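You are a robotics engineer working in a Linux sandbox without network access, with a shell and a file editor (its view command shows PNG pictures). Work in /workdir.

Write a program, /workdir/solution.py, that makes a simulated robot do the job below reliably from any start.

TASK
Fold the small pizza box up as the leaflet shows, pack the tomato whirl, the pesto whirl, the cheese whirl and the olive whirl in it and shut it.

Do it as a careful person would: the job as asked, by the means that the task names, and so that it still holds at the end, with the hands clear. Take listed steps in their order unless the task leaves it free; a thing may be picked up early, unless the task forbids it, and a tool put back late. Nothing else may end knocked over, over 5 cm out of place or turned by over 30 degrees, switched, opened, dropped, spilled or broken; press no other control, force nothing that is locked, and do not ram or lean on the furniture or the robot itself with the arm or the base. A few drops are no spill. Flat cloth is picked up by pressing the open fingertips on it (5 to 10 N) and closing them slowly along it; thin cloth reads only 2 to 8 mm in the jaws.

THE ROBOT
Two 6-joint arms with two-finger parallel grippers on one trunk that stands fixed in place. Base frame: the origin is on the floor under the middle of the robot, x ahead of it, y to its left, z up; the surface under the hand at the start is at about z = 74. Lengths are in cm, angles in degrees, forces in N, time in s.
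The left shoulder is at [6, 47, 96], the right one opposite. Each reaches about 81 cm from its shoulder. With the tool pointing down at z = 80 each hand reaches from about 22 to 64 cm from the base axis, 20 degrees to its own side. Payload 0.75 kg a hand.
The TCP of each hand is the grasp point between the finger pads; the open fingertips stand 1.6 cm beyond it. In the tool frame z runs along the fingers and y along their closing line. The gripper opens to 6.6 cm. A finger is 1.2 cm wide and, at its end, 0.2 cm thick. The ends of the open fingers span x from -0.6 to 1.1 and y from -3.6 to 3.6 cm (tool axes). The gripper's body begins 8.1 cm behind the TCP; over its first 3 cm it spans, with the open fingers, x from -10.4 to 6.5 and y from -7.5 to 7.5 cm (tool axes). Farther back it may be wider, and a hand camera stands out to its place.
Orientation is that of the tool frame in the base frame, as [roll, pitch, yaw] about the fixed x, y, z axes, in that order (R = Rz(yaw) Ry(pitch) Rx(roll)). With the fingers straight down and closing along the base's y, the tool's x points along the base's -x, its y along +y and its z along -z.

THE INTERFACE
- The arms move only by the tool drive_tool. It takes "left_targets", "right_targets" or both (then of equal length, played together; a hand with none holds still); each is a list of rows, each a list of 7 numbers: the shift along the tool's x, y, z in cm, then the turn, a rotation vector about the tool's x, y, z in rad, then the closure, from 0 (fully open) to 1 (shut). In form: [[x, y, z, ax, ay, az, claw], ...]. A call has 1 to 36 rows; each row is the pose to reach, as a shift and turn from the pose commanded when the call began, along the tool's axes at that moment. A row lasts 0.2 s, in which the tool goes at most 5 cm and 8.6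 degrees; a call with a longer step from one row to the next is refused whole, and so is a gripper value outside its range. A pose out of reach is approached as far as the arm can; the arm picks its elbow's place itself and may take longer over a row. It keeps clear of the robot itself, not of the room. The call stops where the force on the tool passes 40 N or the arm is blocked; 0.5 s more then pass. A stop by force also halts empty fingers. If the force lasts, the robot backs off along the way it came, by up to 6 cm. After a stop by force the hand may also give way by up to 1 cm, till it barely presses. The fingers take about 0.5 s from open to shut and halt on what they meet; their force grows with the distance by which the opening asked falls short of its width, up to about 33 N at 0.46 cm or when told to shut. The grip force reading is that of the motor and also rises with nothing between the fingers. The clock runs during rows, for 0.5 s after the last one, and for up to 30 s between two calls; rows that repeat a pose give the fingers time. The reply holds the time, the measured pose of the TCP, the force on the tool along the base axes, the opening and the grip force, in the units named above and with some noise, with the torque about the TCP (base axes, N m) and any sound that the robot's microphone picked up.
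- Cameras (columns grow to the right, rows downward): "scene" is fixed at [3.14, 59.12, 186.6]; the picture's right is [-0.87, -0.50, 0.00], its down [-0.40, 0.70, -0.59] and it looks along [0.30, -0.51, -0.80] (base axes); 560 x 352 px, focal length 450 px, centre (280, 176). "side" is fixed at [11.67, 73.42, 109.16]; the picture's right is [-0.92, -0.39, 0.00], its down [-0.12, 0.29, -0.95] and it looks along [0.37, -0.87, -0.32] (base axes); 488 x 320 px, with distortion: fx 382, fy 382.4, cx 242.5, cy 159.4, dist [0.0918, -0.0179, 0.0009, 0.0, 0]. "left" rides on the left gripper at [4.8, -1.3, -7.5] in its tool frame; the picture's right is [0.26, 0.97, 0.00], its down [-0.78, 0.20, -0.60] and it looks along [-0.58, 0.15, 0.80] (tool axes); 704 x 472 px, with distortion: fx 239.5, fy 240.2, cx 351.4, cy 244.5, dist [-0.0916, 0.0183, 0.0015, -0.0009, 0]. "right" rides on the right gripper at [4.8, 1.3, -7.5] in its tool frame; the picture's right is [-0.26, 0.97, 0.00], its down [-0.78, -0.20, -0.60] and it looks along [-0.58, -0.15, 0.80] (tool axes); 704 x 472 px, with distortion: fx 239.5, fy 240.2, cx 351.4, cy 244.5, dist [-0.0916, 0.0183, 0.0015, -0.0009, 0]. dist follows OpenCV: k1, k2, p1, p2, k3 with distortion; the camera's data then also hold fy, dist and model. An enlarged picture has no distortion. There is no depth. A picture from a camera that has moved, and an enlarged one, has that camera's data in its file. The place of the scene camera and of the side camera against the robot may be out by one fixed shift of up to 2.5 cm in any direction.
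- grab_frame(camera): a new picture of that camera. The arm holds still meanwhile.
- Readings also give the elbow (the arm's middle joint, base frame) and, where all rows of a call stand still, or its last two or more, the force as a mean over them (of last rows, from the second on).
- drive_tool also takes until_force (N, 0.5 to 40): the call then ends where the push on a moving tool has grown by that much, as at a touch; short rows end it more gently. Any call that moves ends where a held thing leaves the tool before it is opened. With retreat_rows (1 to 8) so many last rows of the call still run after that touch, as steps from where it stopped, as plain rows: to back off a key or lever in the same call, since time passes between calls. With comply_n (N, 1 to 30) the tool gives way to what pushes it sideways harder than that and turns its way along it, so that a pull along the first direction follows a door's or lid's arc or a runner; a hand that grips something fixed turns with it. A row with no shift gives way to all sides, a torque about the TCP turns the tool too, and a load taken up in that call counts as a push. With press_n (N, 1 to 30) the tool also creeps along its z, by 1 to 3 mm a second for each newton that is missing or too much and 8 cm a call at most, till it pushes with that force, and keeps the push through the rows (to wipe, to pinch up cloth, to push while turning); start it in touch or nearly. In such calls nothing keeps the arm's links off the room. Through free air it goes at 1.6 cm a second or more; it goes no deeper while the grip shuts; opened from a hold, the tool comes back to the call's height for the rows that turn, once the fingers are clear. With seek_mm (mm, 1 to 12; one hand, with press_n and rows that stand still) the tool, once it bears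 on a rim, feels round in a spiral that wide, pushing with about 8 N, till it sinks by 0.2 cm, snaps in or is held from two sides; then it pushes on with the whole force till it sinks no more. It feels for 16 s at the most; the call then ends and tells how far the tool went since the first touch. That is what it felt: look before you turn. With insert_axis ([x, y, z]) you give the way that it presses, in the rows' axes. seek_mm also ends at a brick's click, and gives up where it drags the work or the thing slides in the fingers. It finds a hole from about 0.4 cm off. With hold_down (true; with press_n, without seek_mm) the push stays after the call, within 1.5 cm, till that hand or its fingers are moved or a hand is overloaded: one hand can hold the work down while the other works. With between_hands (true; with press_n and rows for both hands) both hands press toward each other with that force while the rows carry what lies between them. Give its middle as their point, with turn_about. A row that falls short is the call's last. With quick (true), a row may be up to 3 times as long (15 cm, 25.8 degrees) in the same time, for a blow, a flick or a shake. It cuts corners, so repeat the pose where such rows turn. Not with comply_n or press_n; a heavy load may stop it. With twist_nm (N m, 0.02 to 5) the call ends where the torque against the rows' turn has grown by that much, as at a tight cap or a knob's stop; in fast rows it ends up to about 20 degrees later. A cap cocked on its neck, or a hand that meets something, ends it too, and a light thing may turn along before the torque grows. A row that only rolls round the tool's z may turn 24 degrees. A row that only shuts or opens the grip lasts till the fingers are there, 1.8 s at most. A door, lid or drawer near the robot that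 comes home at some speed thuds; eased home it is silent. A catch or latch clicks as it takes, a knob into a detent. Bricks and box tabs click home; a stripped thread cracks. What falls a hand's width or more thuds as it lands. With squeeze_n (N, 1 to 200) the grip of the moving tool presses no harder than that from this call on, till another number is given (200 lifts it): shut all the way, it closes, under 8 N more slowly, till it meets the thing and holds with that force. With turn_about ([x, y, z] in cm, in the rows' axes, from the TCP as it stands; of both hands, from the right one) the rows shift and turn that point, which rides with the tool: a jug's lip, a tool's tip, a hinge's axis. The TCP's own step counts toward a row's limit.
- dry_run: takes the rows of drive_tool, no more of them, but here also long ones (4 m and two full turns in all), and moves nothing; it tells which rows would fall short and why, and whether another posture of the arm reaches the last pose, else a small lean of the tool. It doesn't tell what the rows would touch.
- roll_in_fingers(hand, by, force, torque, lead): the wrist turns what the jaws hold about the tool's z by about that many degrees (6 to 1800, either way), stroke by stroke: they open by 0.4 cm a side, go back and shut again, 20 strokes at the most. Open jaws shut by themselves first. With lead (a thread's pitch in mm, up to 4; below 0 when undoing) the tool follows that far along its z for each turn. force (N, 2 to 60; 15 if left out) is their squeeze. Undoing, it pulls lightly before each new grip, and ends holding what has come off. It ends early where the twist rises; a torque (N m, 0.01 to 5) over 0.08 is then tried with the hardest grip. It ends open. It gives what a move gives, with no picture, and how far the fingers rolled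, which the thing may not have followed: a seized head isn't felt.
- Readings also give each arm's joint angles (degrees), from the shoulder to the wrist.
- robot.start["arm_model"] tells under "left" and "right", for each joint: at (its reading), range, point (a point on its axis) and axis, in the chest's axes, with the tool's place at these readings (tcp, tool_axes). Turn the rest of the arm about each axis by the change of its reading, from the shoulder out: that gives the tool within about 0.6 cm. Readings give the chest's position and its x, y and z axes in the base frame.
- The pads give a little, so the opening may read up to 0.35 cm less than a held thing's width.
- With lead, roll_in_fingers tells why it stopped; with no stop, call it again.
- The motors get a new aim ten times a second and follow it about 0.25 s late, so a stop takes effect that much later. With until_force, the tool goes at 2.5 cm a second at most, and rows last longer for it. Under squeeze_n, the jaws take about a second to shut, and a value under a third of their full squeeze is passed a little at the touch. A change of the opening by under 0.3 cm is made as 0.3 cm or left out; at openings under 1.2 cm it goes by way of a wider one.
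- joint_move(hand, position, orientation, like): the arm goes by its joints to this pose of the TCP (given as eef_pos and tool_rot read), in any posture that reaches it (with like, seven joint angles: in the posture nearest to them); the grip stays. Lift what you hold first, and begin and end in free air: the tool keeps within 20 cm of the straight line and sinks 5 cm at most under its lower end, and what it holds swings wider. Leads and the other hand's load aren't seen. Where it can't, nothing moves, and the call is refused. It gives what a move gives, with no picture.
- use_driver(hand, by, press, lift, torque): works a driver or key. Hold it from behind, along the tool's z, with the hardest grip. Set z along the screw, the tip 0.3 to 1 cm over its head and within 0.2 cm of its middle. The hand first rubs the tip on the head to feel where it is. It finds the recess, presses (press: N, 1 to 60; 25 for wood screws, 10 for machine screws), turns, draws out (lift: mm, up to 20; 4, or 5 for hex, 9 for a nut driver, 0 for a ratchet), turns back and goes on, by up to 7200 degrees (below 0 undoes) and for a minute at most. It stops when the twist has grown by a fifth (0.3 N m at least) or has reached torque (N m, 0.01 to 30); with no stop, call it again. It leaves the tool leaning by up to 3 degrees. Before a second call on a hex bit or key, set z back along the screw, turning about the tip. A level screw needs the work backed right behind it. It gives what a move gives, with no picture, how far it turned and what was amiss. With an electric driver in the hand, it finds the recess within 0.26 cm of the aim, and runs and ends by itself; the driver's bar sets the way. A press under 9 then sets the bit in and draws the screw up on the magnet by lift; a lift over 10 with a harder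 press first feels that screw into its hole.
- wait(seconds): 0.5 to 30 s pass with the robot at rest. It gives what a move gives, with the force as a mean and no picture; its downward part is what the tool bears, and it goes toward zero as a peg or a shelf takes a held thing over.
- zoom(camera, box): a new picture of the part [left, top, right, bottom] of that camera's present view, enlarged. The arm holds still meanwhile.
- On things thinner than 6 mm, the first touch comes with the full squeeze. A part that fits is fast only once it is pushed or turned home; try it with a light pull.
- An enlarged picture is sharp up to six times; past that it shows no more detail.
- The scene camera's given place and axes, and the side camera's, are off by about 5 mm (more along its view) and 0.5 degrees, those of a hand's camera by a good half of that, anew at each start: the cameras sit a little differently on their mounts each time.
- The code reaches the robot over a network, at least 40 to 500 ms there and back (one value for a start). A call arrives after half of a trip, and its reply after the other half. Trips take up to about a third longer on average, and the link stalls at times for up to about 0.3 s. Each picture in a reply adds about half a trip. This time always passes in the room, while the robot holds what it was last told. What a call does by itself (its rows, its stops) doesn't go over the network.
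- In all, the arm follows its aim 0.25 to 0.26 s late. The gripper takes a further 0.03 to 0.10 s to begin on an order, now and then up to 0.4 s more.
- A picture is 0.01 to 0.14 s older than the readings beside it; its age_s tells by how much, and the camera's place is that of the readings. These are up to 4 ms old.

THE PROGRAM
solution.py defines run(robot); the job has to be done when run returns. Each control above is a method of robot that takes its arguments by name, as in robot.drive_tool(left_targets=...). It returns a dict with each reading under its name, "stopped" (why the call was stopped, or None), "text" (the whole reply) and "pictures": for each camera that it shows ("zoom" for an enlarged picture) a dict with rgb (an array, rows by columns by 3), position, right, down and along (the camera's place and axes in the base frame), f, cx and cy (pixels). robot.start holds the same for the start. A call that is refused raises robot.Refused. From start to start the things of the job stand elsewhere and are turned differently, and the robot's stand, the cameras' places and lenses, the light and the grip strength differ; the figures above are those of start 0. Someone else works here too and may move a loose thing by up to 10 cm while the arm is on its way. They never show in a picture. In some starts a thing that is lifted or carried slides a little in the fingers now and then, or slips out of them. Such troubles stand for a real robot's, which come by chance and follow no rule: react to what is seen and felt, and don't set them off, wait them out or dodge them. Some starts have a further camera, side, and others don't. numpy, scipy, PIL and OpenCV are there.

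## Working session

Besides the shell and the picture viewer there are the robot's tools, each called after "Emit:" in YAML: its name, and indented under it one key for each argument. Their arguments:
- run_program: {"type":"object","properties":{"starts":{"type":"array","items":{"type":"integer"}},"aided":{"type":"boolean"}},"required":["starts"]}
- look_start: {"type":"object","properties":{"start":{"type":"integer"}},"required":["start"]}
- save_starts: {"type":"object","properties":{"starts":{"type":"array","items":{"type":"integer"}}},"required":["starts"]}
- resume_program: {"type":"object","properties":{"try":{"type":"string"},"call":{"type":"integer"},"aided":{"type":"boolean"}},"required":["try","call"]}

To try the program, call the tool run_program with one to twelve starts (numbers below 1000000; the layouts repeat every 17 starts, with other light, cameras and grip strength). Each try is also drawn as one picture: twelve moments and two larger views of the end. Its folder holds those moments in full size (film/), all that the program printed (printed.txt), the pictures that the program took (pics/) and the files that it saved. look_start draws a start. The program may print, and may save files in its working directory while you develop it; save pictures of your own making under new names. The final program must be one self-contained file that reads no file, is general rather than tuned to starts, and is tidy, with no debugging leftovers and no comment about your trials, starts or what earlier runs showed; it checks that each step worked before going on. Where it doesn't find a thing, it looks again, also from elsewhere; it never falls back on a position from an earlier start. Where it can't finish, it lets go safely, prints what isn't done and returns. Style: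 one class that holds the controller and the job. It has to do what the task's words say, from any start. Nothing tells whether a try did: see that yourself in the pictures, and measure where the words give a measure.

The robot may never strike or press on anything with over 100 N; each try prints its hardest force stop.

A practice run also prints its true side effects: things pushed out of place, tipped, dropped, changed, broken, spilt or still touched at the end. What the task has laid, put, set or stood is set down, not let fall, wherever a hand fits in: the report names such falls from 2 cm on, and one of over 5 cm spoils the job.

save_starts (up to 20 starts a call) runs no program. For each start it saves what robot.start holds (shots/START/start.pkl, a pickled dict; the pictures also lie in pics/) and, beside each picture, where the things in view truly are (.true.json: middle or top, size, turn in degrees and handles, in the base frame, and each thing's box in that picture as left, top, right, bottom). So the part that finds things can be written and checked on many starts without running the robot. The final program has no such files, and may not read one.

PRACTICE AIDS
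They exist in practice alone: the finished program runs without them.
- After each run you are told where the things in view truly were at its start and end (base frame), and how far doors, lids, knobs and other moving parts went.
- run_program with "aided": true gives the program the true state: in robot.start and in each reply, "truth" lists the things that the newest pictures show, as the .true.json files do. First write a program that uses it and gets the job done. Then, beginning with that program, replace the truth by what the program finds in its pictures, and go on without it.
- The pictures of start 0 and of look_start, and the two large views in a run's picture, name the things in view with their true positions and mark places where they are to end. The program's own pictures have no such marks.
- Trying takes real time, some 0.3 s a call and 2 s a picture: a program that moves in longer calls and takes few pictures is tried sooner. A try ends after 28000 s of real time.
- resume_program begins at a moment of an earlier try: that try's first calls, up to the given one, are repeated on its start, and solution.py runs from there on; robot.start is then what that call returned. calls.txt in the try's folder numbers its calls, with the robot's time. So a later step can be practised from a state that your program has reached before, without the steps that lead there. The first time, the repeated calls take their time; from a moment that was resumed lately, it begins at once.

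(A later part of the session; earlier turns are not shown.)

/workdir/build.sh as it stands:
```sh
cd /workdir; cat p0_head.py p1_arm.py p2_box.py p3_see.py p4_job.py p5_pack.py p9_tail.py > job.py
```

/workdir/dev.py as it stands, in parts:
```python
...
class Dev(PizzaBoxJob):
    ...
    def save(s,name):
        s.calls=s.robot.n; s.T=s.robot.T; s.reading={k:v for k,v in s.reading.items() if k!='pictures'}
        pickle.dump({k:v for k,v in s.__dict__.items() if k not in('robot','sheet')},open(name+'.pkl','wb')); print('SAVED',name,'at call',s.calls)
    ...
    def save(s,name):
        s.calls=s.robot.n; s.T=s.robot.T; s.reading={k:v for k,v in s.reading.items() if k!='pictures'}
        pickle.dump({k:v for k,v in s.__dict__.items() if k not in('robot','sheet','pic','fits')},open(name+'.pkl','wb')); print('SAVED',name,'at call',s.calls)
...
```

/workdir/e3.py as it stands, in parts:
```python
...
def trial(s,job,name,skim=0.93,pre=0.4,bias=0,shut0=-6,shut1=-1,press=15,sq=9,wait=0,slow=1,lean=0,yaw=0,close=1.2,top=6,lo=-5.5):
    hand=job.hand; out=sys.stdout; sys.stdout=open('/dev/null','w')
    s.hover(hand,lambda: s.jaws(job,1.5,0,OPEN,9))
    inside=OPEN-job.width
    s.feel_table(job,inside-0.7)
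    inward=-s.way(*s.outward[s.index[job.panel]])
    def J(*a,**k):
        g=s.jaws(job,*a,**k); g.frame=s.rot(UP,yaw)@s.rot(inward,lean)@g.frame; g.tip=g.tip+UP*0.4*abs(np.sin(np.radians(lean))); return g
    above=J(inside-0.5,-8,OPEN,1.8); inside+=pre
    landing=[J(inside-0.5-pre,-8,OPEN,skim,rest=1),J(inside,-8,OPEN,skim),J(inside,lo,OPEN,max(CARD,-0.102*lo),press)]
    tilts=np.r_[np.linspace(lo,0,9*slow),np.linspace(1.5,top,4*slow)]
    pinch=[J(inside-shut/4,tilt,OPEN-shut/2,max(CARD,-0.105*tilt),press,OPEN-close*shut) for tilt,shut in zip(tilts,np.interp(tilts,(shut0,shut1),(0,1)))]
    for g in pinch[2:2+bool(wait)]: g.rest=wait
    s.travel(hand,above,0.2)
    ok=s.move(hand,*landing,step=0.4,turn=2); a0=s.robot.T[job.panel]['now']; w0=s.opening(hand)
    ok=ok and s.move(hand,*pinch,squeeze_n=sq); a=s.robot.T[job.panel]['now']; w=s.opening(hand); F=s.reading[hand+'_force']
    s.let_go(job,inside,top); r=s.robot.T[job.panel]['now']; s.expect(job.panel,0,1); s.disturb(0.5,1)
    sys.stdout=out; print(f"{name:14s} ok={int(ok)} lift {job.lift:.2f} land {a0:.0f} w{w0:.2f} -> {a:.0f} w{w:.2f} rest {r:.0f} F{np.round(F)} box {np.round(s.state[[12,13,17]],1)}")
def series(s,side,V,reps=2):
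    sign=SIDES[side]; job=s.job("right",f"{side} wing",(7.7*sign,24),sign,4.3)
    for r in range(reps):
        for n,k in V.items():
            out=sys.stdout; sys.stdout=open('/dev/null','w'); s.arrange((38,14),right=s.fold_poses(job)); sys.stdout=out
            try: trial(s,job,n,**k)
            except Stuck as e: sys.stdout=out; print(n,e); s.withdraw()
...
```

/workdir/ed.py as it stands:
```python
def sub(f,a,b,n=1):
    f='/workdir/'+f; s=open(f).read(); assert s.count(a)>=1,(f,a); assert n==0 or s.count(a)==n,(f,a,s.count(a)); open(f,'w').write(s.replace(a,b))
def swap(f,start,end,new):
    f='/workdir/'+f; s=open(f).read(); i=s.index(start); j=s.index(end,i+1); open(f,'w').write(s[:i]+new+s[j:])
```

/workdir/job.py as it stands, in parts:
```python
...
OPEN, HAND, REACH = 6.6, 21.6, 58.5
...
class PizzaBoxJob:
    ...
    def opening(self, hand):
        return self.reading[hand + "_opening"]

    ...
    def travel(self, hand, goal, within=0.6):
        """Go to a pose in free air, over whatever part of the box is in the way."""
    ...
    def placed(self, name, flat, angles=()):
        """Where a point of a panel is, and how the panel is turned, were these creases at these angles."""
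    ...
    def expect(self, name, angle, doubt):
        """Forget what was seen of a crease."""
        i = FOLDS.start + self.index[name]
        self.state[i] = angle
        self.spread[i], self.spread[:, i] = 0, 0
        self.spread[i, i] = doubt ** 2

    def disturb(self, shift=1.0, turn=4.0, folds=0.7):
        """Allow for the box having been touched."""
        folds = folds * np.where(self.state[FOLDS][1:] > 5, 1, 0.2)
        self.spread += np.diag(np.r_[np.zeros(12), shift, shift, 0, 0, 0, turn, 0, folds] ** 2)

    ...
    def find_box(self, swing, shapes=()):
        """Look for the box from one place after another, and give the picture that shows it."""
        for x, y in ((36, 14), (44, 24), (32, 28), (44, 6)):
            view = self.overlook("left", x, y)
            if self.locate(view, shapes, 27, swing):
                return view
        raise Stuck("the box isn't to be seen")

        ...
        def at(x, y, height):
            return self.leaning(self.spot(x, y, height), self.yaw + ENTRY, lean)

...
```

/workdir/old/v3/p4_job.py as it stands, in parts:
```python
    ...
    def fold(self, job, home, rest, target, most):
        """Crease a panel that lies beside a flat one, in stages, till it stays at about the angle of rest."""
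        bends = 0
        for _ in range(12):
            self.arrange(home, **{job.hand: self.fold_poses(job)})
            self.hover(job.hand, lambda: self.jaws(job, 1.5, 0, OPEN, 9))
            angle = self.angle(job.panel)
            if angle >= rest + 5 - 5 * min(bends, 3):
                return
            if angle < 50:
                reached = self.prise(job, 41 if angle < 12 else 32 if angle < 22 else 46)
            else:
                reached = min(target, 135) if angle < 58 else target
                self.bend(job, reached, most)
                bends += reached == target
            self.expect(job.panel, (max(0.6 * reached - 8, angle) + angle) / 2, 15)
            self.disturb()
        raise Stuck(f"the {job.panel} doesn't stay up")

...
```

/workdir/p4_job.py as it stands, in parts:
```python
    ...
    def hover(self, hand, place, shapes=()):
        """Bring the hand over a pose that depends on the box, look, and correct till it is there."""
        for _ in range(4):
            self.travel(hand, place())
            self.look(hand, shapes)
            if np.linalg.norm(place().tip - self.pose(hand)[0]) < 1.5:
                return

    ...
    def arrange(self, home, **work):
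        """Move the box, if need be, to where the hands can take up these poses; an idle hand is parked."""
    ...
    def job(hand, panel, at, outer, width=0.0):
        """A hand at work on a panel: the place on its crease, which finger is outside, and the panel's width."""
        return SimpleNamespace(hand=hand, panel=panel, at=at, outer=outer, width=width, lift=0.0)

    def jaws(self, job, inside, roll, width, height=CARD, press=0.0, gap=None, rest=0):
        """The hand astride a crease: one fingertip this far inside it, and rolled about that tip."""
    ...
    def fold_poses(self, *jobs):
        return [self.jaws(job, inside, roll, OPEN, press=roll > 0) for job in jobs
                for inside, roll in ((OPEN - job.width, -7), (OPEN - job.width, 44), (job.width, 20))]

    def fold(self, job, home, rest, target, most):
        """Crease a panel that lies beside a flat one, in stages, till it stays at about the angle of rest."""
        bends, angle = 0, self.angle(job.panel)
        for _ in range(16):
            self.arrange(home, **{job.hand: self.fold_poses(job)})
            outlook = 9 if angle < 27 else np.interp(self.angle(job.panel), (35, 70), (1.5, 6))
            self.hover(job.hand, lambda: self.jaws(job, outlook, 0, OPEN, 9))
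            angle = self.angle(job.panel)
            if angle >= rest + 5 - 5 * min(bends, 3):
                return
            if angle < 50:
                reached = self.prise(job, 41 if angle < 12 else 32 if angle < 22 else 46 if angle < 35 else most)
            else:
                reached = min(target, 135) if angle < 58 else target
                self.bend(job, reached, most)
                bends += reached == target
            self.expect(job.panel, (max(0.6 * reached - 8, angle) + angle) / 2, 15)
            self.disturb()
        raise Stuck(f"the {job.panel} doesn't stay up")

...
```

Emit:
resume_program:
  try: "086_start42"
  call: 334
  aided: true

```text
start 42: the program ran to its end; ended at 1648 s after 427 calls; force stops 0; side effects: none; picture: runs/087_start42/film.png
truly, at the start (base frame, cm): small pizza box middle [43.1, 11.3, 74.1], turned 174.0 degrees; tomato whirl middle [32.3, -39.1, 75.5], turned -85.0 degrees; small pizza box inside top [43.1, 11.1, 74.3], turned 174.0 degrees; pesto whirl middle [33.0, -47.6, 75.5], turned -15.0 degrees; cheese whirl middle [40.8, -38.3, 75.5], turned 55.0 degrees; olive whirl middle [41.5, -46.9, 75.5], turned 125.0 degrees; small pizza box right back ear middle [31.2, 1.4, 74.1], turned to 0.0 degrees (shut 90.0, open 0.0); small pizza box back wall middle [41.9, 0.1, 74.1], turned to -0.0 degrees (shut 90.0, open 0.0); small pizza box right lid wing middle [31.0, -9.8, 74.1], turned to 0.0 degrees (shut 90.0, open 0.0); small pizza box lid middle [40.7, -10.5, 74.1], turned to 0.0 degrees (shut 90.0, open 0.0); small pizza box right side middle [32.5, 12.5, 74.1], turned to -0.0 degrees (shut 90.0, open 0.0); small pizza box left back ear middle [52.5, -1.0, 74.1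], turned to 0.0 degrees (shut 90.0, open 0.0); small baking tray middle [36.9, -43.0, 74.5], turned -85.0 degrees; small pizza box left lid wing middle [50.3, -11.9, 74.1], turned to 0.0 degrees (shut 90.0, open 0.0); small pizza box lid flap middle [39.6, -20.7, 74.1], turned to 0.0 degrees (shut 90.0, open 0.0); small pizza box left side middle [53.8, 10.1, 74.1], turned to -0.0 degrees (shut 90.0, open 0.0)
truly, at the end (base frame, cm): small pizza box middle [35.7, 14.1, 74.2], turned 174.0 degrees; tomato whirl middle [32.3, -39.1, 75.5], turned -85.0 degrees; small pizza box inside top [35.7, 14.0, 74.3], turned 174.0 degrees; pesto whirl middle [33.0, -47.6, 75.5], turned -15.0 degrees; cheese whirl middle [40.8, -38.3, 75.5], turned 55.0 degrees; olive whirl middle [41.5, -46.9, 75.5], turned 125.0 degrees; small pizza box left lid wing middle [43.1, -9.0, 74.2], turned to 0.1 degrees (shut 90.0, open 0.0); small pizza box lid middle [33.5, -7.7, 74.1], turned to 0.0 degrees (shut 90.0, open 0.0); small pizza box lid flap middle [32.5, -17.9, 74.2], turned to 0.3 degrees (shut 90.0, open 0.0); small pizza box left back ear middle [40.3, 5.7, 76.7], turned to 98.2 degrees (shut 90.0, open 0.0); small pizza box back wall middle [34.6, 3.0, 74.2], turned to -0.0 degrees (shut 90.0, open 0.0); small pizza box right lid wing middle [23.9, -7.0, 74.2], turned to 0.5 degrees (shut 90.0, open 0.0); small pizza box right back ear middle [29.6, 6.8, 76.7], turned to 97.4 degrees (shut 90.0, open 0.0); small pizza box wall top middle [36.6, 22.4, 79.3], turned to 87.1 degrees (shut 90.0, open 0.0); small pizza box left side middle [43.9, 13.3, 76.7], turned to 89.0 degrees (shut 90.0, open 0.0); small pizza box right front ear middle [31.3, 23.0, 76.8], turned to 89.6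 degrees (shut 90.0, open 0.0)
truly, parts that move: small pizza box right back ear turns from 90 (shut) to 0 (open) degrees: 0 at the start, -9.2 to 172 on the way, 97.4 at the end; small pizza box back wall turns from 90 (shut) to 0 (open) degrees: -0 at the start, -0.4 to 1.3 on the way, -0 at the end; small pizza box right lid wing turns from 90 (shut) to 0 (open) degrees: 0 at the start, 0 to 0.5 on the way, 0.5 at the end; small pizza box lid turns from 90 (shut) to 0 (open) degrees: 0 at the start, -0.1 to 0.5 on the way, 0 at the end; small pizza box right side turns from 90 (shut) to 0 (open) degrees: -0 at the start, -0 to 139.7 on the way, 89.1 at the end; small pizza box left back ear turns from 90 (shut) to 0 (open) degrees: 0 at the start, -10.6 to 172 on the way, 98.2 at the end; small pizza box left lid wing turns from 90 (shut) to 0 (open) degrees: 0 at the start, -0.1 to 12.7 on the way, 0.1 at the end; small pizza box lid flap turns from 90 (shut) to 0 (open) degrees: 0 at the start, 0 to 0.3 on the way, 0.3 at the end
```

```bash
cd /workdir; cut -c1-150 runs/087_start42/log.txt
```

```text
   335 settle l at 0.4,9.9,25.2 e -0.1,-0.1,0.2 w6.6/6.6 g0 F-2,1,-8 | rbe=98 rs=89 lbe=99 ls=89 rfe=90 fr=89 to=90 in=90 lfe=90 @=36.0,24.6,179
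 336 look l ok 46/98  box 36.8,23.9,178 e(0.8,-0.7,-1) rbe=88/98
base           ok=1 lift 0.24 land 0 w6.53 -> 12 w5.95 rest 0 F[15. 12.  8.] box [ 38.3  13.  180.2]
pre.9          ok=1 lift 0.24 land 0 w6.56 -> 12 w5.92 rest 0 F[15. 12.  6.] box [ 38.2  13.1 178.9]
pre0           ok=1 lift 0.31 land 0 w6.53 -> 2 w5.37 rest 1 F[12. 11.  8.] box [ 37.8  13.1 177.1]
skim.8         ok=1 lift 0.28 land 1 w6.53 -> 13 w5.78 rest 0 F[14. 11.  8.] box [ 37.7  13.1 176.5]
skim1.05       ok=1 lift 0.31 land 0 w6.49 -> 11 w5.78 rest 0 F[11. 10.  8.] box [ 37.5  13.1 175.5]
early          ok=1 lift 0.28 land 0 w6.53 -> 1 w5.30 rest 1 F[13. 10.  6.] box [ 37.2  13.1 174.7]
wait           ok=1 lift 0.24 land 1 w6.56 -> 2 w5.24 rest 1 F[13. 10.  6.] box [ 36.8  13.2 173.4]
sq5            ok=1 lift 0.25 land 1 w6.56 -> 12 w6.02 rest 0 F[11. 10.  6.] box [ 36.5  13.2 172. ]
sq15           ok=1 lift 0.25 land 0 w6.53 -> 12 w5.75 rest 0 F[13. 11.  8.] box [ 36.3  13.2 170.8]
press9         ok=1 lift 0.26 land 0 w6.56 -> 1 w5.30 rest 1 F[9. 8. 2.] box [ 35.9  13.3 169.8]
press20        ok=1 lift 0.20 land 0 w6.53 -> 12 w5.92 rest 0 F[11. 12. 10.] box [ 35.7  13.4 168.4]
slow           ok=1 lift 0.23 land 0 w6.56 -> 12 w5.92 rest 0 F[10. 10.  6.] box [ 35.4  13.5 167.6]
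lean+10        ok=1 lift 0.23 land 0 w6.56 -> 10 w5.75 rest 0 F[13. 11.  8.] box [ 35.2  13.5 166.6]
lean-10        ok=1 lift 0.20 land 0 w6.53 -> 0 w5.37 rest 0 F[6. 6. 8.] box [ 34.8  13.6 166. ]
yaw+12         ok=1 lift 0.19 land 0 w6.53 -> 0 w5.47 rest 0 F[13. 10.  8.] box [ 38.4  13.2 179.9]
yaw-12         ok=1 lift 0.20 land 0 w6.60 -> 0 w5.54 rest 0 F[11. 10.  9.] box [ 38.2  13.6 178.7]
lo-8           ok=1 lift 0.13 land 0 w6.49 -> 11 w5.54 rest 0 F[15. 10.  7.] box [ 38.   13.5 177.7]
base           ok=1 lift 0.20 land 0 w6.56 -> 12 w5.92 rest 0 F[14. 11.  8.] box [ 37.7  13.6 176.1]
pre.9          ok=1 lift 0.19 land -0 w6.53 -> 11 w5.61 rest 0 F[13. 12.  5.] box [ 37.5  13.6 175.3]
pre0           ok=1 lift 0.18 land 0 w6.56 -> 11 w5.64 rest 0 F[13. 11.  6.] box [ 37.   13.7 173. ]
skim.8         ok=1 lift 0.14 land 0 w6.60 -> 12 w5.95 rest 0 F[13. 10.  7.] box [ 36.8  13.8 172.1]
skim1.05       ok=1 lift 0.06 land 0 w6.53 -> 12 w5.81 rest 0 F[12. 10.  7.] box [ 36.6  13.8 171.1]
early          ok=1 lift 0.10 land 0 w6.53 -> 1 w5.41 rest 1 F[12. 11.  6.] box [ 36.3  13.9 170.2]
wait           ok=1 lift 0.10 land 1 w6.56 -> 1 w5.44 rest 1 F[12.  8.  8.] box [ 36.2  14.  169.6]
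sq5            ok=1 lift 0.07 land 1 w6.53 -> 12 w5.92 rest -0 F[13. 11.  6.] box [ 35.9  14.1 168.1]
sq15           ok=1 lift 0.05 land -0 w6.53 -> 12 w5.75 rest 0 F[11. 11.  7.] box [ 35.8  14.1 167.4]
press9         ok=1 lift 0.06 land 0 w6.56 -> 0 w5.44 rest 0 F[ 9. 10.  2.] box [ 35.5  14.2 166.2]
press20        ok=1 lift 0.09 land 0 w6.53 -> 12 w5.81 rest 0 F[11. 11. 10.] box [ 35.3  14.3 165. ]
slow           ok=1 lift 0.08 land 0 w6.49 -> 12 w5.92 rest 0 F[14. 12.  8.] box [ 38.   13.1 180. ]
lean+10        ok=1 lift 0.04 land 0 w6.60 -> 11 w5.78 rest 0 F[16. 14.  9.] box [ 37.8  13.1 179.1]
lean-10        ok=1 lift 0.05 land 0 w6.49 -> 11 w5.68 rest 0 F[14. 10.  8.] box [ 37.5  13.1 178.5]
yaw+12         ok=1 lift 0.11 land 0 w6.53 -> 0 w5.58 rest 0 F[3. 3. 8.] box [ 37.2  13.2 177.6]
yaw-12         ok=1 lift 0.09 land 0 w6.53 -> 0 w5.41 rest 0 F[11. 11.  9.] box [ 37.   13.7 176.4]
lo-8           ok=1 lift 0.03 land 0 w6.53 -> 11 w5.51 rest 0 F[13. 12.  7.] box [ 36.8  13.7 175.5]
```

```bash
cd /workdir && python3 - <<'E'
from ed import *
sub('p4_job.py','''        bends, angle = 0, self.angle(job.panel)
        for _ in range(16):
            self.arrange(home, **{job.hand: self.fold_poses(job)})
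            outlook = 9 if angle < 27 else np.interp(self.angle(job.panel), (35, 70), (1.5, 6))
            self.hover(job.hand, lambda: self.jaws(job, outlook, 0, OPEN, 9))
            angle = self.angle(job.panel)
''','''        bends = 0
        for tries in range(16):
            self.arrange(home, **{job.hand: self.fold_poses(job)})
            outlook = np.interp(self.angle(job.panel), (35, 70), (1.5, 6))
            self.hover(job.hand, lambda: self.jaws(job, outlook, 0, OPEN, 9))
            if tries and self.angle(job.panel) < 21:
                self.expect(job.panel, 9, 7)
                self.hover(job.hand, lambda: self.jaws(job, 9, 0, OPEN, 9))
            angle = self.angle(job.panel)
''')
sub('e3.py','''    s.travel(hand,above,0.2)
''','''    s.travel(hand,above,0.2); P=lambda:np.array(s.robot.T[job.panel]['centre'])@inward; p0=P(); b=s.robot.T['box']; e=(s.placed(job.panel,(job.at[0]+np.sign(job.at[0])*1.9,22.4))[0]-s.robot.T[job.panel]['centre'])@inward
''')
sub('e3.py','''w0=s.opening(hand)
''','''w0=s.opening(hand); p1=P()
''')
sub('e3.py','''r=s.robot.T[job.panel]['now'];''','''r=s.robot.T[job.panel]['now']; p2=P();''')
sub('e3.py','''F{np.round(F)} box {np.round(s.state[[12,13,17]],1)}")''','''e {e:.2f} moved {p1-p0:.1f} {p2-p1:.1f} yaw {s.yaw:.0f}")''')
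E
cat >> e3.py <<'E'
V2={'base':{},'pre.9':dict(pre=.9),'late':dict(shut0=-4,shut1=0),'late pre.9':dict(shut0=-4,shut1=0,pre=.9),'sq5':dict(sq=5),'press20':dict(press=20),'slow':dict(slow=2),
 'lo-4':dict(lo=-4,shut0=-4.5,shut1=-1),'lo-3':dict(lo=-3,shut0=-3.5,shut1=0),'yaw+5':dict(yaw=5),'yaw-5':dict(yaw=-5),'close2':dict(close=2,shut1=2)}
E
sh build.sh; cat > solution.py <<'E'
import sys
sys.path.insert(0,'/workdir')
from e3 import *
@guard
def run(robot):
    d=Dev(robot,'086_start42/s6.pkl')
    d.disturb(2,6,2); d.find_box(48,())
    d.fold(d.job("right","right wing",(7.7,24),1,4.3),(38,14),86,172,30); d.save('rw'); d.dump=False
    series(d,'left',V2)
E
python3 -c "import solution"
```

```text
(no output)
```

Emit:
resume_program:
  try: "086_start42"
  call: 334
  aided: true

```text
start 42: the program ran to its end; ended at 1626 s after 395 calls; force stops 0; side effects: none; picture: runs/088_start42/film.png
truly, at the start (base frame, cm): small pizza box middle [43.1, 11.3, 74.1], turned 174.0 degrees; tomato whirl middle [32.3, -39.1, 75.5], turned -85.0 degrees; small pizza box inside top [43.1, 11.1, 74.3], turned 174.0 degrees; pesto whirl middle [33.0, -47.6, 75.5], turned -15.0 degrees; cheese whirl middle [40.8, -38.3, 75.5], turned 55.0 degrees; olive whirl middle [41.5, -46.9, 75.5], turned 125.0 degrees; small pizza box right back ear middle [31.2, 1.4, 74.1], turned to 0.0 degrees (shut 90.0, open 0.0); small pizza box back wall middle [41.9, 0.1, 74.1], turned to -0.0 degrees (shut 90.0, open 0.0); small pizza box right lid wing middle [31.0, -9.8, 74.1], turned to 0.0 degrees (shut 90.0, open 0.0); small pizza box lid middle [40.7, -10.5, 74.1], turned to 0.0 degrees (shut 90.0, open 0.0); small pizza box right side middle [32.5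, 12.5, 74.1], turned to -0.0 degrees (shut 90.0, open 0.0); small pizza box left back ear middle [52.5, -1.0, 74.1], turned to 0.0 degrees (shut 90.0, open 0.0); small baking tray middle [36.9, -43.0, 74.5], turned -85.0 degrees; small pizza box left lid wing middle [50.3, -11.9, 74.1], turned to 0.0 degrees (shut 90.0, open 0.0); small pizza box lid flap middle [39.6, -20.7, 74.1], turned to 0.0 degrees (shut 90.0, open 0.0); small pizza box left side middle [53.8, 10.1, 74.1], turned to -0.0 degrees (shut 90.0, open 0.0)
truly, at the end (base frame, cm): small pizza box middle [36.1, 14.1, 74.2], turned 173.0 degrees; tomato whirl middle [32.3, -39.1, 75.5], turned -85.0 degrees; small pizza box inside top [36.1, 14.0, 74.3], turned 173.0 degrees; pesto whirl middle [33.0, -47.6, 75.5], turned -15.0 degrees; cheese whirl middle [40.8, -38.3, 75.5], turned 55.0 degrees; olive whirl middle [41.5, -46.9, 75.5], turned 125.0 degrees; small pizza box left lid wing middle [42.9, -9.2, 74.2], turned to 0.1 degrees (shut 90.0, open 0.0); small pizza box lid middle [33.4, -7.6, 74.1], turned to 0.0 degrees (shut 90.0, open 0.0); small pizza box lid flap middle [32.1, -17.8, 74.2], turned to 0.4 degrees (shut 90.0, open 0.0); small pizza box left back ear middle [40.4, 5.6, 76.7], turned to 98.2 degrees (shut 90.0, open 0.0); small pizza box back wall middle [34.7, 3.0, 74.2], turned to -0.0 degrees (shut 90.0, open 0.0); small pizza box right lid wing middle [25.7, -7.0, 76.1], turned to 90.5 degrees (shut 90.0, open 0.0); small pizza box right back ear middle [29.8, 6.9, 76.7], turned to 97.4 degrees (shut 90.0, open 0.0); small pizza box wall top middle [37.1, 22.4, 79.3], turned to 87.1 degrees (shut 90.0, open 0.0); small pizza box left side middle [44.2, 13.1, 76.7], turned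 to 89.0 degrees (shut 90.0, open 0.0); small pizza box right front ear middle [31.9, 23.1, 76.8], turned to 89.6 degrees (shut 90.0, open 0.0)
truly, parts that move: small pizza box right back ear turns from 90 (shut) to 0 (open) degrees: 0 at the start, 0 to 97.9 on the way, 97.4 at the end; small pizza box back wall turns from 90 (shut) to 0 (open) degrees: -0 at the start, -0.1 to 0.3 on the way, -0 at the end; small pizza box right lid wing turns from 90 (shut) to 0 (open) degrees: 0 at the start, 0 to 171.5 on the way, 90.5 at the end; small pizza box lid turns from 90 (shut) to 0 (open) degrees: 0 at the start, -0.1 to 0.1 on the way, 0 at the end; small pizza box right side turns from 90 (shut) to 0 (open) degrees: -0 at the start, -0 to 89.2 on the way, 89.1 at the end; small pizza box left back ear turns from 90 (shut) to 0 (open) degrees: 0 at the start, 0 to 99 on the way, 98.2 at the end; small pizza box left lid wing turns from 90 (shut) to 0 (open) degrees: 0 at the start, 0 to 13.5 on the way, 0.1 at the end; small pizza box lid flap turns from 90 (shut) to 0 (open) degrees: 0 at the start, 0 to 0.5 on the way, 0.4 at the end
```

```bash
cd /workdir; grep -E "look|lift" runs/088_start42/log.txt | cut -c1-150
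```

```text
 336 look l ok 46/100  box 36.8,23.9,178 e(0.8,-0.7,-1) rbe=88/98
 338 look l ok 22/76 [22, -15] box 36.7,24.2,178 e(0.7,-0.4,-1) rbe=88/98
 345 look l ok 22/78 [22, 14] box 39.3,14.1,180 e(0.5,-0.5,-1) rbe=88/98
 348 look r ok 47/130  box 39.4,14.1,180 e(0.6,-0.5,-1) rbe=88/98
     lift 0.03
 359 look r ok 48/133  box 39.4,14.1,180 e(0.6,-0.5,-1) rbe=89/98 rw=-0/0
 361 look r ok 52/139  box 39.4,14.2,180 e(0.6,-0.4,-1) rbe=89/98 rw=1/0
     lift 0.04
 372 look r ok 46/132 [46, 46] box 39.5,14.2,181 e(0.6,-0.4,-1) rbe=90/98 rw=-0/0
 374 look r ok 49/139  box 39.5,14.2,181 e(0.6,-0.4,-1) rbe=90/98 rw=1/0
     lift 0.04
 385 look r ok 46/129  box 39.5,14.2,182 e(0.6,-0.4,-0) rbe=90/98 rw=2/2
 387 look r ok 51/137  box 39.5,14.2,182 e(0.6,-0.4,-0) rbe=91/98 rw=2/2
     lift -0.01
 399 look r ok 46/142 [46, 46] box 39.7,14.2,183 e(0.5,-0.3,-0) rw=28/28
 411 look r ok 45/138 [45, 45] box 39.6,14.2,182 e(0.4,-0.3,-1) rw=57/57
 421 look r ok 47/143 [47, 47] box 40.0,14.3,182 e(0.5,-0.3,-1) rw=66/67
 432 look r ok 53/144  box 40.3,14.2,182 e(0.6,-0.3,-1) rw=88/91
base           ok=1 lift 0.21 land 0 w6.53 -> 13 w5.95 rest 0 e -0.24 moved 0.0 0.6 yaw 181
pre.9          ok=1 lift 0.22 land 0 w6.56 -> 13 w6.09 rest 0 e -0.31 moved 0.4 0.5 yaw 180
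late           ok=1 lift 0.23 land 0 w6.56 -> 13 w6.22 rest 0 e -0.36 moved 0.2 0.2 yaw 178
late pre.9     ok=1 lift 0.26 land 0 w6.53 -> 13 w6.43 rest 0 e -0.28 moved 0.6 0.2 yaw 178
sq5            ok=1 lift 0.24 land 0 w6.53 -> 0 w5.75 rest 0 e -0.35 moved 0.1 0.5 yaw 177
press20        ok=1 lift 0.27 land 0 w6.53 -> 13 w6.05 rest 0 e -0.26 moved 0.0 0.5 yaw 175
slow           ok=1 lift 0.24 land 0 w6.53 -> 12 w5.92 rest 0 e -0.26 moved 0.4 0.5 yaw 175
lo-4           ok=1 lift 0.27 land 0 w6.49 -> 13 w6.15 rest 0 e -0.32 moved 0.2 0.4 yaw 173
lo-3           ok=1 lift 0.27 land 0 w6.53 -> 13 w6.26 rest 0 e -0.30 moved 0.3 0.3 yaw 172
yaw+5          ok=1 lift 0.23 land 0 w6.53 -> 0 w5.30 rest 0 e -0.28 moved 0.1 0.5 yaw 172
yaw-5          ok=1 lift 0.23 land 0 w6.53 -> 0 w5.47 rest 0 e -0.28 moved 0.2 0.3 yaw 170
close2         ok=1 lift 0.25 land 0 w6.49 -> 13 w5.92 rest 0 e -0.27 moved 0.1 0.6 yaw 170
base           ok=1 lift 0.14 land 0 w6.56 -> 12 w5.92 rest 0 e -0.29 moved 0.0 0.6 yaw 169
pre.9          ok=1 lift 0.14 land -0 w6.56 -> 13 w6.05 rest 0 e -0.34 moved 0.6 0.5 yaw 168
late           ok=1 lift 0.12 land 0 w6.56 -> 12 w6.12 rest 0 e -0.52 moved 0.0 0.4 yaw 166
late pre.9     ok=1 lift 0.18 land 0 w6.53 -> 13 w6.43 rest 0 e -0.37 moved 0.5 0.2 yaw 180
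sq5            ok=1 lift 0.24 land 0 w6.53 -> 0 w5.54 rest 0 e -0.43 moved 0.0 0.4 yaw 179
press20        ok=1 lift 0.20 land 0 w6.56 -> 13 w6.05 rest 0 e -0.40 moved 0.1 0.5 yaw 178
slow           ok=1 lift 0.17 land 0 w6.53 -> 13 w5.98 rest 0 e -0.40 moved 0.1 0.5 yaw 178
lo-4           ok=1 lift 0.14 land 0 w6.56 -> 13 w6.19 rest 0 e -0.33 moved 0.2 0.3 yaw 177
lo-3           ok=1 lift 0.16 land 0 w6.56 -> 0 w5.44 rest 0 e -0.34 moved 0.2 0.0 yaw 176
yaw+5          ok=1 lift 0.20 land 0 w6.53 -> 0 w5.37 rest 0 e -0.24 moved 0.1 0.3 yaw 175
yaw-5          ok=1 lift 0.16 land 0 w6.53 -> 14 w6.09 rest 0 e -0.26 moved 0.3 0.2 yaw 174
close2         ok=1 lift 0.19 land 0 w6.56 -> 12 w5.85 rest 0 e -0.23 moved 0.2 0.7 yaw 174
```

```bash
cd /workdir; grep SAVED runs/088_start42/log.txt; cat >> e3.py <<'E'
B=dict(shut0=-4,shut1=0,pre=.9)
V3={f'{n} {y}':dict(B,yaw=y,**k) for n,k in {'B':{},'pre1.4':dict(pre=1.4),'cl.7':dict(close=.7),'later':dict(shut0=-2.5,shut1=2),'sq15':dict(sq=15),'lo-7':dict(lo=-7)}.items() for y in (5,-5,10,-10)}
E
cat > solution.py <<'E'
import sys
sys.path.insert(0,'/workdir')
from e3 import *
@guard
def run(robot):
    d=Dev(robot,'088_start42/rw.pkl'); d.dump=False
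    series(d,'left',V3,1)
E
python3 -c "import solution"
```

```text
SAVED rw at call 432
```

Emit:
resume_program:
  try: "088_start42"
  call: 432
  aided: true

```text
start 42: the program ran to its end; ended at 1670 s after 318 calls; force stops 0; side effects: none; picture: runs/089_start42/film.png
truly, at the start (base frame, cm): small pizza box middle [43.1, 11.3, 74.1], turned 174.0 degrees; tomato whirl middle [32.3, -39.1, 75.5], turned -85.0 degrees; small pizza box inside top [43.1, 11.1, 74.3], turned 174.0 degrees; pesto whirl middle [33.0, -47.6, 75.5], turned -15.0 degrees; cheese whirl middle [40.8, -38.3, 75.5], turned 55.0 degrees; olive whirl middle [41.5, -46.9, 75.5], turned 125.0 degrees; small pizza box right back ear middle [31.2, 1.4, 74.1], turned to 0.0 degrees (shut 90.0, open 0.0); small pizza box back wall middle [41.9, 0.1, 74.1], turned to -0.0 degrees (shut 90.0, open 0.0); small pizza box right lid wing middle [31.0, -9.8, 74.1], turned to 0.0 degrees (shut 90.0, open 0.0); small pizza box lid middle [40.7, -10.5, 74.1], turned to 0.0 degrees (shut 90.0, open 0.0); small pizza box right side middle [32.5, 12.5, 74.1], turned to -0.0 degrees (shut 90.0, open 0.0); small pizza box left back ear middle [52.5, -1.0, 74.1], turned to 0.0 degrees (shut 90.0, open 0.0); small baking tray middle [36.9, -43.0, 74.5], turned -85.0 degrees; small pizza box left lid wing middle [50.3, -11.9, 74.1], turned to 0.0 degrees (shut 90.0, open 0.0); small pizza box lid flap middle [39.6, -20.7, 74.1], turned to 0.0 degrees (shut 90.0, open 0.0); small pizza box left side middle [53.8, 10.1, 74.1], turned to -0.0 degrees (shut 90.0, open 0.0)
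truly, at the end (base frame, cm): small pizza box middle [36.9, 14.2, 74.2], turned 176.0 degrees; tomato whirl middle [32.3, -39.1, 75.5], turned -85.0 degrees; small pizza box inside top [36.9, 14.1, 74.3], turned 176.0 degrees; pesto whirl middle [33.0, -47.6, 75.5], turned -15.0 degrees; cheese whirl middle [40.8, -38.3, 75.5], turned 55.0 degrees; olive whirl middle [41.5, -46.9, 75.5], turned 125.0 degrees; small pizza box left lid wing middle [44.8, -8.7, 74.2], turned to 0.4 degrees (shut 90.0, open 0.0); small pizza box lid middle [35.2, -7.6, 74.1], turned to 0.0 degrees (shut 90.0, open 0.0); small pizza box lid flap middle [34.4, -17.8, 74.2], turned to 0.4 degrees (shut 90.0, open 0.0); small pizza box left back ear middle [41.6, 5.9, 76.7], turned to 98.2 degrees (shut 90.0, open 0.0); small pizza box back wall middle [36.0, 3.0, 74.2], turned to -0.0 degrees (shut 90.0, open 0.0); small pizza box right lid wing middle [27.5, -7.4, 76.1], turned to 90.4 degrees (shut 90.0, open 0.0); small pizza box right back ear middle [30.9, 6.7, 76.7], turned to 97.3 degrees (shut 90.0, open 0.0); small pizza box wall top middle [37.5, 22.6, 79.3], turned to 86.5 degrees (shut 90.0, open 0.0); small pizza box left side middle [45.0, 13.6, 76.7], turned to 89.0 degrees (shut 90.0, open 0.0); small pizza box right front ear middle [32.3, 23.0, 76.8], turned to 89.6 degrees (shut 90.0, open 0.0)
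truly, parts that move: small pizza box right back ear turns from 90 (shut) to 0 (open) degrees: 0 at the start, 0 to 97.9 on the way, 97.3 at the end; small pizza box back wall turns from 90 (shut) to 0 (open) degrees: -0 at the start, -0.1 to 0.3 on the way, -0 at the end; small pizza box right lid wing turns from 90 (shut) to 0 (open) degrees: 0 at the start, 0 to 171.5 on the way, 90.4 at the end; small pizza box lid turns from 90 (shut) to 0 (open) degrees: 0 at the start, -0.1 to 0.1 on the way, 0 at the end; small pizza box right side turns from 90 (shut) to 0 (open) degrees: -0 at the start, -0 to 89.2 on the way, 89 at the end; small pizza box left back ear turns from 90 (shut) to 0 (open) degrees: 0 at the start, 0 to 99 on the way, 98.2 at the end; small pizza box left lid wing turns from 90 (shut) to 0 (open) degrees: 0 at the start, 0 to 13.3 on the way, 0.4 at the end; small pizza box lid flap turns from 90 (shut) to 0 (open) degrees: 0 at the start, 0 to 0.5 on the way, 0.4 at the end
```

```bash
cd /workdir; grep -E "look|lift" runs/089_start42/log.txt | cut -c1-150
```

```text
B 5            ok=1 lift 0.18 land 0 w6.56 -> 0 w5.44 rest 0 e -0.24 moved 0.7 0.3 yaw 181
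B -5           ok=1 lift 0.18 land 0 w6.49 -> 0 w5.37 rest 0 e -0.34 moved 0.6 0.1 yaw 179
B 10           ok=1 lift 0.22 land 0 w6.56 -> 0 w5.64 rest 0 e -0.28 moved 0.7 0.1 yaw 178
B -10          ok=1 lift 0.14 land 0 w6.56 -> 0 w5.44 rest 0 e -0.29 moved 0.8 -0.2 yaw 176
pre1.4 5       ok=1 lift 0.22 land -0 w6.56 -> 0 w5.41 rest 0 e -0.24 moved 1.1 0.0 yaw 175
pre1.4 -5      ok=1 lift 0.20 land 0 w6.53 -> 13 w6.39 rest 0 e -0.25 moved 1.2 0.1 yaw 173
pre1.4 10      ok=1 lift 0.18 land -0 w6.49 -> 0 w5.47 rest 0 e -0.32 moved 1.3 0.2 yaw 171
pre1.4 -10     ok=1 lift 0.23 land 0 w6.49 -> 0 w5.47 rest 0 e -0.39 moved 1.2 0.1 yaw 168
cl.7 5         ok=1 lift 0.22 land 0 w6.53 -> 0 w5.81 rest 0 e -0.56 moved 0.6 0.2 yaw 166
cl.7 -5        ok=1 lift 0.17 land 0 w6.53 -> 0 w6.02 rest 0 e -0.67 moved 0.5 -0.0 yaw 165
cl.7 10        ok=1 lift 0.19 land 0 w6.49 -> 0 w5.95 rest 0 e -0.36 moved 0.6 0.1 yaw 180
cl.7 -10       ok=1 lift 0.14 land 0 w6.56 -> 0 w6.05 rest 0 e -0.40 moved 0.5 0.1 yaw 179
later 5        ok=1 lift 0.15 land 0 w6.49 -> 0 w5.41 rest 0 e -0.34 moved 0.6 0.0 yaw 178
later -5       ok=1 lift 0.12 land 0 w6.43 -> 0 w5.44 rest 0 e -0.35 moved 0.5 0.0 yaw 176
later 10       ok=1 lift 0.24 land 0 w6.56 -> 1 w5.51 rest 1 e -0.25 moved 0.6 0.0 yaw 175
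later -10      ok=1 lift 0.19 land 0 w6.53 -> 0 w5.41 rest 0 e -0.27 moved 0.7 -0.0 yaw 174
sq15 5         ok=1 lift 0.16 land 0 w6.56 -> 0 w5.41 rest 0 e -0.28 moved 0.5 0.6 yaw 173
sq15 -5        ok=1 lift 0.19 land 0 w6.56 -> 0 w5.37 rest 0 e -0.28 moved 0.6 0.4 yaw 171
sq15 10        ok=1 lift 0.22 land 0 w6.53 -> 0 w5.37 rest 0 e -0.32 moved 0.7 0.6 yaw 169
sq15 -10       ok=1 lift 0.17 land 0 w6.56 -> 13 w5.85 rest 0 e -0.43 moved 0.6 0.6 yaw 167
lo-7 5         ok=1 lift 0.13 land 0 w6.56 -> 0 w5.37 rest 0 e -0.52 moved 0.6 0.4 yaw 165
lo-7 -5        ok=1 lift 0.17 land 0 w6.53 -> 0 w5.47 rest 0 e -0.44 moved 0.5 0.3 yaw 180
lo-7 10        ok=1 lift 0.14 land 0 w6.56 -> 0 w5.41 rest 0 e -0.41 moved 0.6 0.3 yaw 178
lo-7 -10       ok=1 lift 0.13 land -0 w6.53 -> 0 w5.37 rest 0 e -0.34 moved 0.7 0.0 yaw 177
```

```bash
cd /workdir && for s in 41 40; do awk '/== 0/{f=1} /== 1/{exit} f' runs/086_start$s/log.txt | grep -E "feel_table|lift|prise.*STOP|look|!!" | cut -c1-140 | head -32; echo; done
```

```text
 8 look l ok 54/96  box 40.6,7.5,183 e(-0.5,-0.3,-0) 
 15 look l ok 47/77  box 39.9,14.9,183 e(-0.5,-0.3,0) 
 17 look l ok 55/94  box 39.9,14.8,183 e(-0.5,-0.4,0) 
 24 look l ok 53/92  box 40.1,17.2,183 e(-0.4,-0.4,0) 
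 26 look l ok 76/130  box 40.1,17.2,183 e(-0.4,-0.4,-0) 
   29 feel_table l at 10.7,-2.1,1.0 e 0.1,-0.1,0.4 w6.6/6.6 g0 F1,-3,32 | 
     lift 0.0
   !! 33 ['stopped in row 9 (left hand): the force on the tool passed its limit at 40 N (the readings are from after the ']
   33 prise l STOP at 10.5,-2.1,0.9 e 0.0,0.0,0.0 w6.6/6.6 g0 F1,-4,5 | 
 36 look l ok 79/135  box 40.7,17.1,184 e(-0.5,-0.3,1) rs=-0/0
   39 feel_table l at 10.7,-2.1,0.9 e 0.1,-0.1,0.4 w6.6/6.6 g0 F-4,4,35 | 
     lift 0.0
   !! 41 ['stopped in row 10 (left hand): the force on the tool passed its limit at 40 N (the readings are from after the']
   41 prise l STOP at 10.2,-1.7,0.8 e 0.0,0.0,0.0 w6.6/6.6 g0 F1,-2,6 | 
 44 look l ok 79/134  box 41.1,17.1,184 e(-0.5,-0.3,-0) rs=-0/0
   47 feel_table l at 10.6,-2.0,1.0 e -0.0,-0.0,0.5 w6.6/6.6 g0 F-6,4,35 | 
     lift 0.0
   !! 49 ['stopped in row 10 (left hand): the force on the tool passed its limit at 40 N (the readings are from after the']
   49 prise l STOP at 10.2,-1.8,0.7 e 0.0,0.0,0.0 w6.6/6.6 g0 F3,-3,6 | 
 52 look l ok 79/134  box 41.6,17.1,184 e(-0.5,-0.3,-0) rs=-0/0
   55 feel_table l at 10.7,-2.0,1.0 e 0.1,0.0,0.5 w6.6/6.6 g0 F-0,-2,32 | 
     lift 0.0
   !! 57 ['stopped in row 10 (left hand): the force on the tool passed its limit at 40 N (the readings are from after the']
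   57 prise l STOP at 10.3,-1.9,0.8 e 0.0,0.0,0.0 w6.6/6.6 g0 F3,-3,5 | 
 60 look l ok 80/137  box 42.1,17.1,184 e(-0.5,-0.3,0) rs=-0/0
   63 feel_table l at 10.7,-2.0,1.0 e 0.1,0.0,0.5 w6.6/6.6 g0 F-5,5,32 | 
     lift 0.0
   !! 66 ['stopped in row 4 (left hand): the force on the tool passed its limit at 40 N (the readings are from after the ']
   66 prise l STOP at 10.4,-1.8,0.7 e 0.0,0.0,0.0 w6.2/6.1 g1 F3,-5,6 | 
 69 look l ok 80/137  box 42.8,17.1,184 e(-0.6,-0.3,0) rs=-0/0
   72 feel_table l at 10.7,-2.0,0.9 e 0.1,0.0,0.4 w6.6/6.6 g0 F-1,-1,35 | 
     lift 0.39

 8 look l ok 54/100  box 40.9,9.4,151 e(-0.2,-0.3,-0) 
 15 look l ok 49/87  box 39.6,15.9,153 e(-0.1,-0.3,-0) 
 21 look l ok 53/96  box 38.8,18.1,153 e(-0.1,-0.3,-1) 
 23 look l ok 72/134  box 38.7,18.1,153 e(-0.2,-0.3,-1) 
   27 feel_table l at 10.9,-2.2,0.5 e 0.3,-0.2,0.0 w6.6/6.6 g0 F2,-0,25 | 
     lift 0.06
   !! 31 ['stopped in row 10 (left hand): the force on the tool passed its limit at 40 N (the readings are from after the']
   31 prise l STOP at 10.4,-2.1,0.3 e 0.0,0.0,0.0 w6.6/6.6 g0 F3,-4,5 | 
 34 look l ok 74/137  box 39.2,17.9,154 e(-0.2,-0.3,-0) rs=-0/0
   37 feel_table l at 10.8,-2.0,0.6 e 0.2,-0.0,0.1 w6.6/6.6 g0 F-3,2,26 | 
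     lift 0.09
   !! 40 ['stopped in row 10 (left hand): the force on the tool passed its limit at 40 N (the readings are from after the']
   40 prise l STOP at 10.6,-2.2,0.3 e 0.0,0.0,0.0 w6.6/6.6 g0 F4,-5,7 | 
 43 look l ok 75/138  box 39.8,17.5,154 e(-0.3,-0.3,-0) rs=-0/0
   48 feel_table l at 10.7,-2.1,0.6 e 0.1,-0.1,0.1 w6.6/6.6 g0 F-1,0,30 | 
     lift 0.1
   !! 51 ['stopped in row 10 (left hand): the force on the tool passed its limit at 40 N (the readings are from after the']
   51 prise l STOP at 10.5,-2.0,0.3 e 0.0,0.0,0.0 w6.6/6.6 g0 F4,-3,6 | 
 54 look l ok 76/138  box 40.3,17.2,154 e(-0.3,-0.3,-0) rs=-0/0
   58 feel_table l at 10.9,-2.1,0.5 e 0.3,-0.1,0.0 w6.6/6.6 g0 F-2,1,23 | 
     lift 0.06
   !! 61 ['stopped in row 10 (left hand): the force on the tool passed its limit at 40 N (the readings are from after the']
   61 prise l STOP at 10.6,-2.2,0.3 e 0.0,0.0,0.0 w6.6/6.6 g0 F2,-2,6 | 
 64 look l ok 75/137  box 41.0,16.8,154 e(-0.2,-0.3,-0) rs=-0/0
   67 feel_table l at 11.0,-2.1,0.5 e 0.4,-0.1,0.0 w6.6/6.6 g0 F-2,1,30 | 
     lift 0.06
 76 look l ok 75/136  box 41.5,16.6,154 e(-0.3,-0.3,-0) rs=21/23
 87 look l ok 80/146  box 41.5,16.6,154 e(-0.2,-0.3,-0) rs=30/31
 99 look l ok 64/141  box 41.8,16.4,154 e(-0.2,-0.3,-0) rs=49/51
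 111 look l ok 77/144  box 41.3,16.7,154 e(-0.2,-0.3,-0) rs=63/64
   !! 119 ['stopped in row 1 (left hand): the held thing left the tool; the commanded pose is now the measured one']
   !! 120 ['stopped in row 4 (left hand): the force on the tool passed its limit at 40 N (the readings are from after the ']
```

```bash
cd /workdir && cat > jumps.py <<'E'
import re,glob,sys,pickle,numpy as np
for g in sys.argv[1:]:
  for d in sorted(glob.glob(f'runs/{g}*/')):
    last=None;o=[]
    for l in open(d+'log.txt'):
        m=re.search(r'@=([-\d.]+),([-\d.]+),(\d+)',l)
        if m:
            p=np.array(list(map(float,m.groups()))); w=l.split()
            if last is not None and np.linalg.norm(p[:2]-last[:2])>1.5 and w[1] in('settle','travel','park','pick','put','set_down','back_off','look','pin','hover'): o.append(f"{w[0]}:{w[1]} {np.round(p-last,1)}")
            last=p
        if 'FAIL ' in l: o.append(' '.join(l.split()[:6]))
    try:
        a,b=(pickle.load(open(d+f's{i}.pkl','rb'))['T'] for i in (0,9))
        o+=[f"{k} moved {np.round(np.subtract(b[k]['centre'],a[k]['centre']),1)}" for k in a if ('whirl' in k or 'tray' in k) and np.linalg.norm(np.subtract(b[k]['centre'],a[k]['centre']))>.3]
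    except Exception as e: pass
    print(d[5:-1],' | '.join(o))
E
python3 jumps.py 085 086; sed -n '/    def locate/,/    def find_table/p' p3_see.py
```

```text
085_start1 103:settle [ 1.6 -0.9 -2. ] | 728 look r FAIL 12/125 [7,
085_start10 566 look l FAIL 10/69 [10,
085_start12 860:settle [-0.4  2.   0. ] | 862:settle [-0.4  2.   1. ] | 868 look r FAIL -8/127 [-8, | 894:settle [-0.2  1.6  0. ] | 904 look r FAIL -3/119 [-8, | 911 look l FAIL 9/62 [9, | 933:settle [-0.1  1.6  0. ] | 943 look r FAIL -2/113 [-6, | 971:settle [-0.1  1.7  0. ] | 979 look r FAIL -6/115 [-6, | tomato whirl moved [0.7 1.7 0. ]
085_start13 84:settle [ 1.7 -0.4 -2. ] | 104:settle [ 1.6 -0.3 -1. ]
085_start14 90:settle [ 2.3 -0.4 -1. ] | 195:settle [-1.6 -0.8  3. ]
085_start15 323 look l FAIL 6/96 [6, | tomato whirl moved [ 0.2 -0.6  0. ] | pesto whirl moved [ 0.1 -0.6  0. ] | cheese whirl moved [ 0.1 -0.6  0. ] | olive whirl moved [ 0.2 -0.6  0. ] | small baking tray moved [ 0.1 -0.6  0. ]
085_start17 
085_start2 98:settle [ 1.5 -0.8 -3. ] | 408:back_off [ 0.1 -3.6  0. ] | 434:back_off [ 0.  -1.6  0. ] | 498:back_off [ 0.  -3.2  0. ] | 566:back_off [ 0.1 -3.   0. ]
085_start20 98:settle [ 2.3 -0.5 -1. ]
085_start5 tomato whirl moved [ 0.4  3.4 -0.2] | pesto whirl moved [0.1 0.9 0. ] | cheese whirl moved [0.1 0.9 0. ] | olive whirl moved [0.1 0.9 0. ]
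086_start12 
086_start13 
086_start2 
086_start37 
086_start38 
086_start40 
086_start41 
086_start42 343 look l FAIL 12/85 [12,
086_start43 
086_start45 
086_start5 774 look r FAIL 4/79 [4,
086_start50 
    def locate(self, view, shapes=(), reach=12, swing=36):
        """Update the estimate from a picture, trying each of these shapes. False if the box isn't found."""
        self.spread[OFFSETS[view.hand], OFFSETS[view.hand]] += np.diag([0.1, 0.1, 0.15, 0.3, 0.3, 0.2]) ** 2
        self.disturb(0.05, 0.2, 0.1)
        known, fits = (self.state, self.spread), []
        for moved in (False, True):
            for shape in shapes or [{}]:
                self.state, self.spread = known[0].copy(), known[1].copy()
                for name, angle in shape.items():
                    self.expect(name, angle, min(2 + angle / 2, 5.9))
                if moved:
                    self.disturb(0.7 * reach, 0.6 * swing)
                fits.append((moved, self.fit(view, self.candidates(view, reach, swing) if moved else ())))
            best = max(fits, key=lambda fit: fit[1].evidence - 6 * fit[0])[1]
            if best.evidence >= max(0.35 * best.amount, 15):
                break
        found = best.evidence >= max(0.15 * best.amount, 8)
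        self.state, self.spread = (best.state, best.spread) if found else known
        self.state[FOLDS] = np.maximum(self.state[FOLDS], -0.5)
        return found

    def look(self, hand, shapes=()):
        if not self.locate(self.take(hand), shapes):
            raise Stuck("the box isn't where it was expected")

    def overlook(self, hand, x, y):
        """A picture from high above a point, with the camera looking nearly straight down."""
        self.travel(hand, self.goal(np.array([x, y, self.state[PLACE][2] + 25]), self.pointing(0, 25, 180), OPEN), 3)
        return self.take(hand)

    def find_box(self, swing, shapes=()):
        """Look for the box from one place after another, and give the picture that shows it."""
        for x, y in ((36, 14), (44, 24), (32, 28), (44, 6)):
            view = self.overlook("left", x, y)
            if self.locate(view, shapes, 27, swing):
                return view
        raise Stuck("the box isn't to be seen")

    def find_table(self, views):
```

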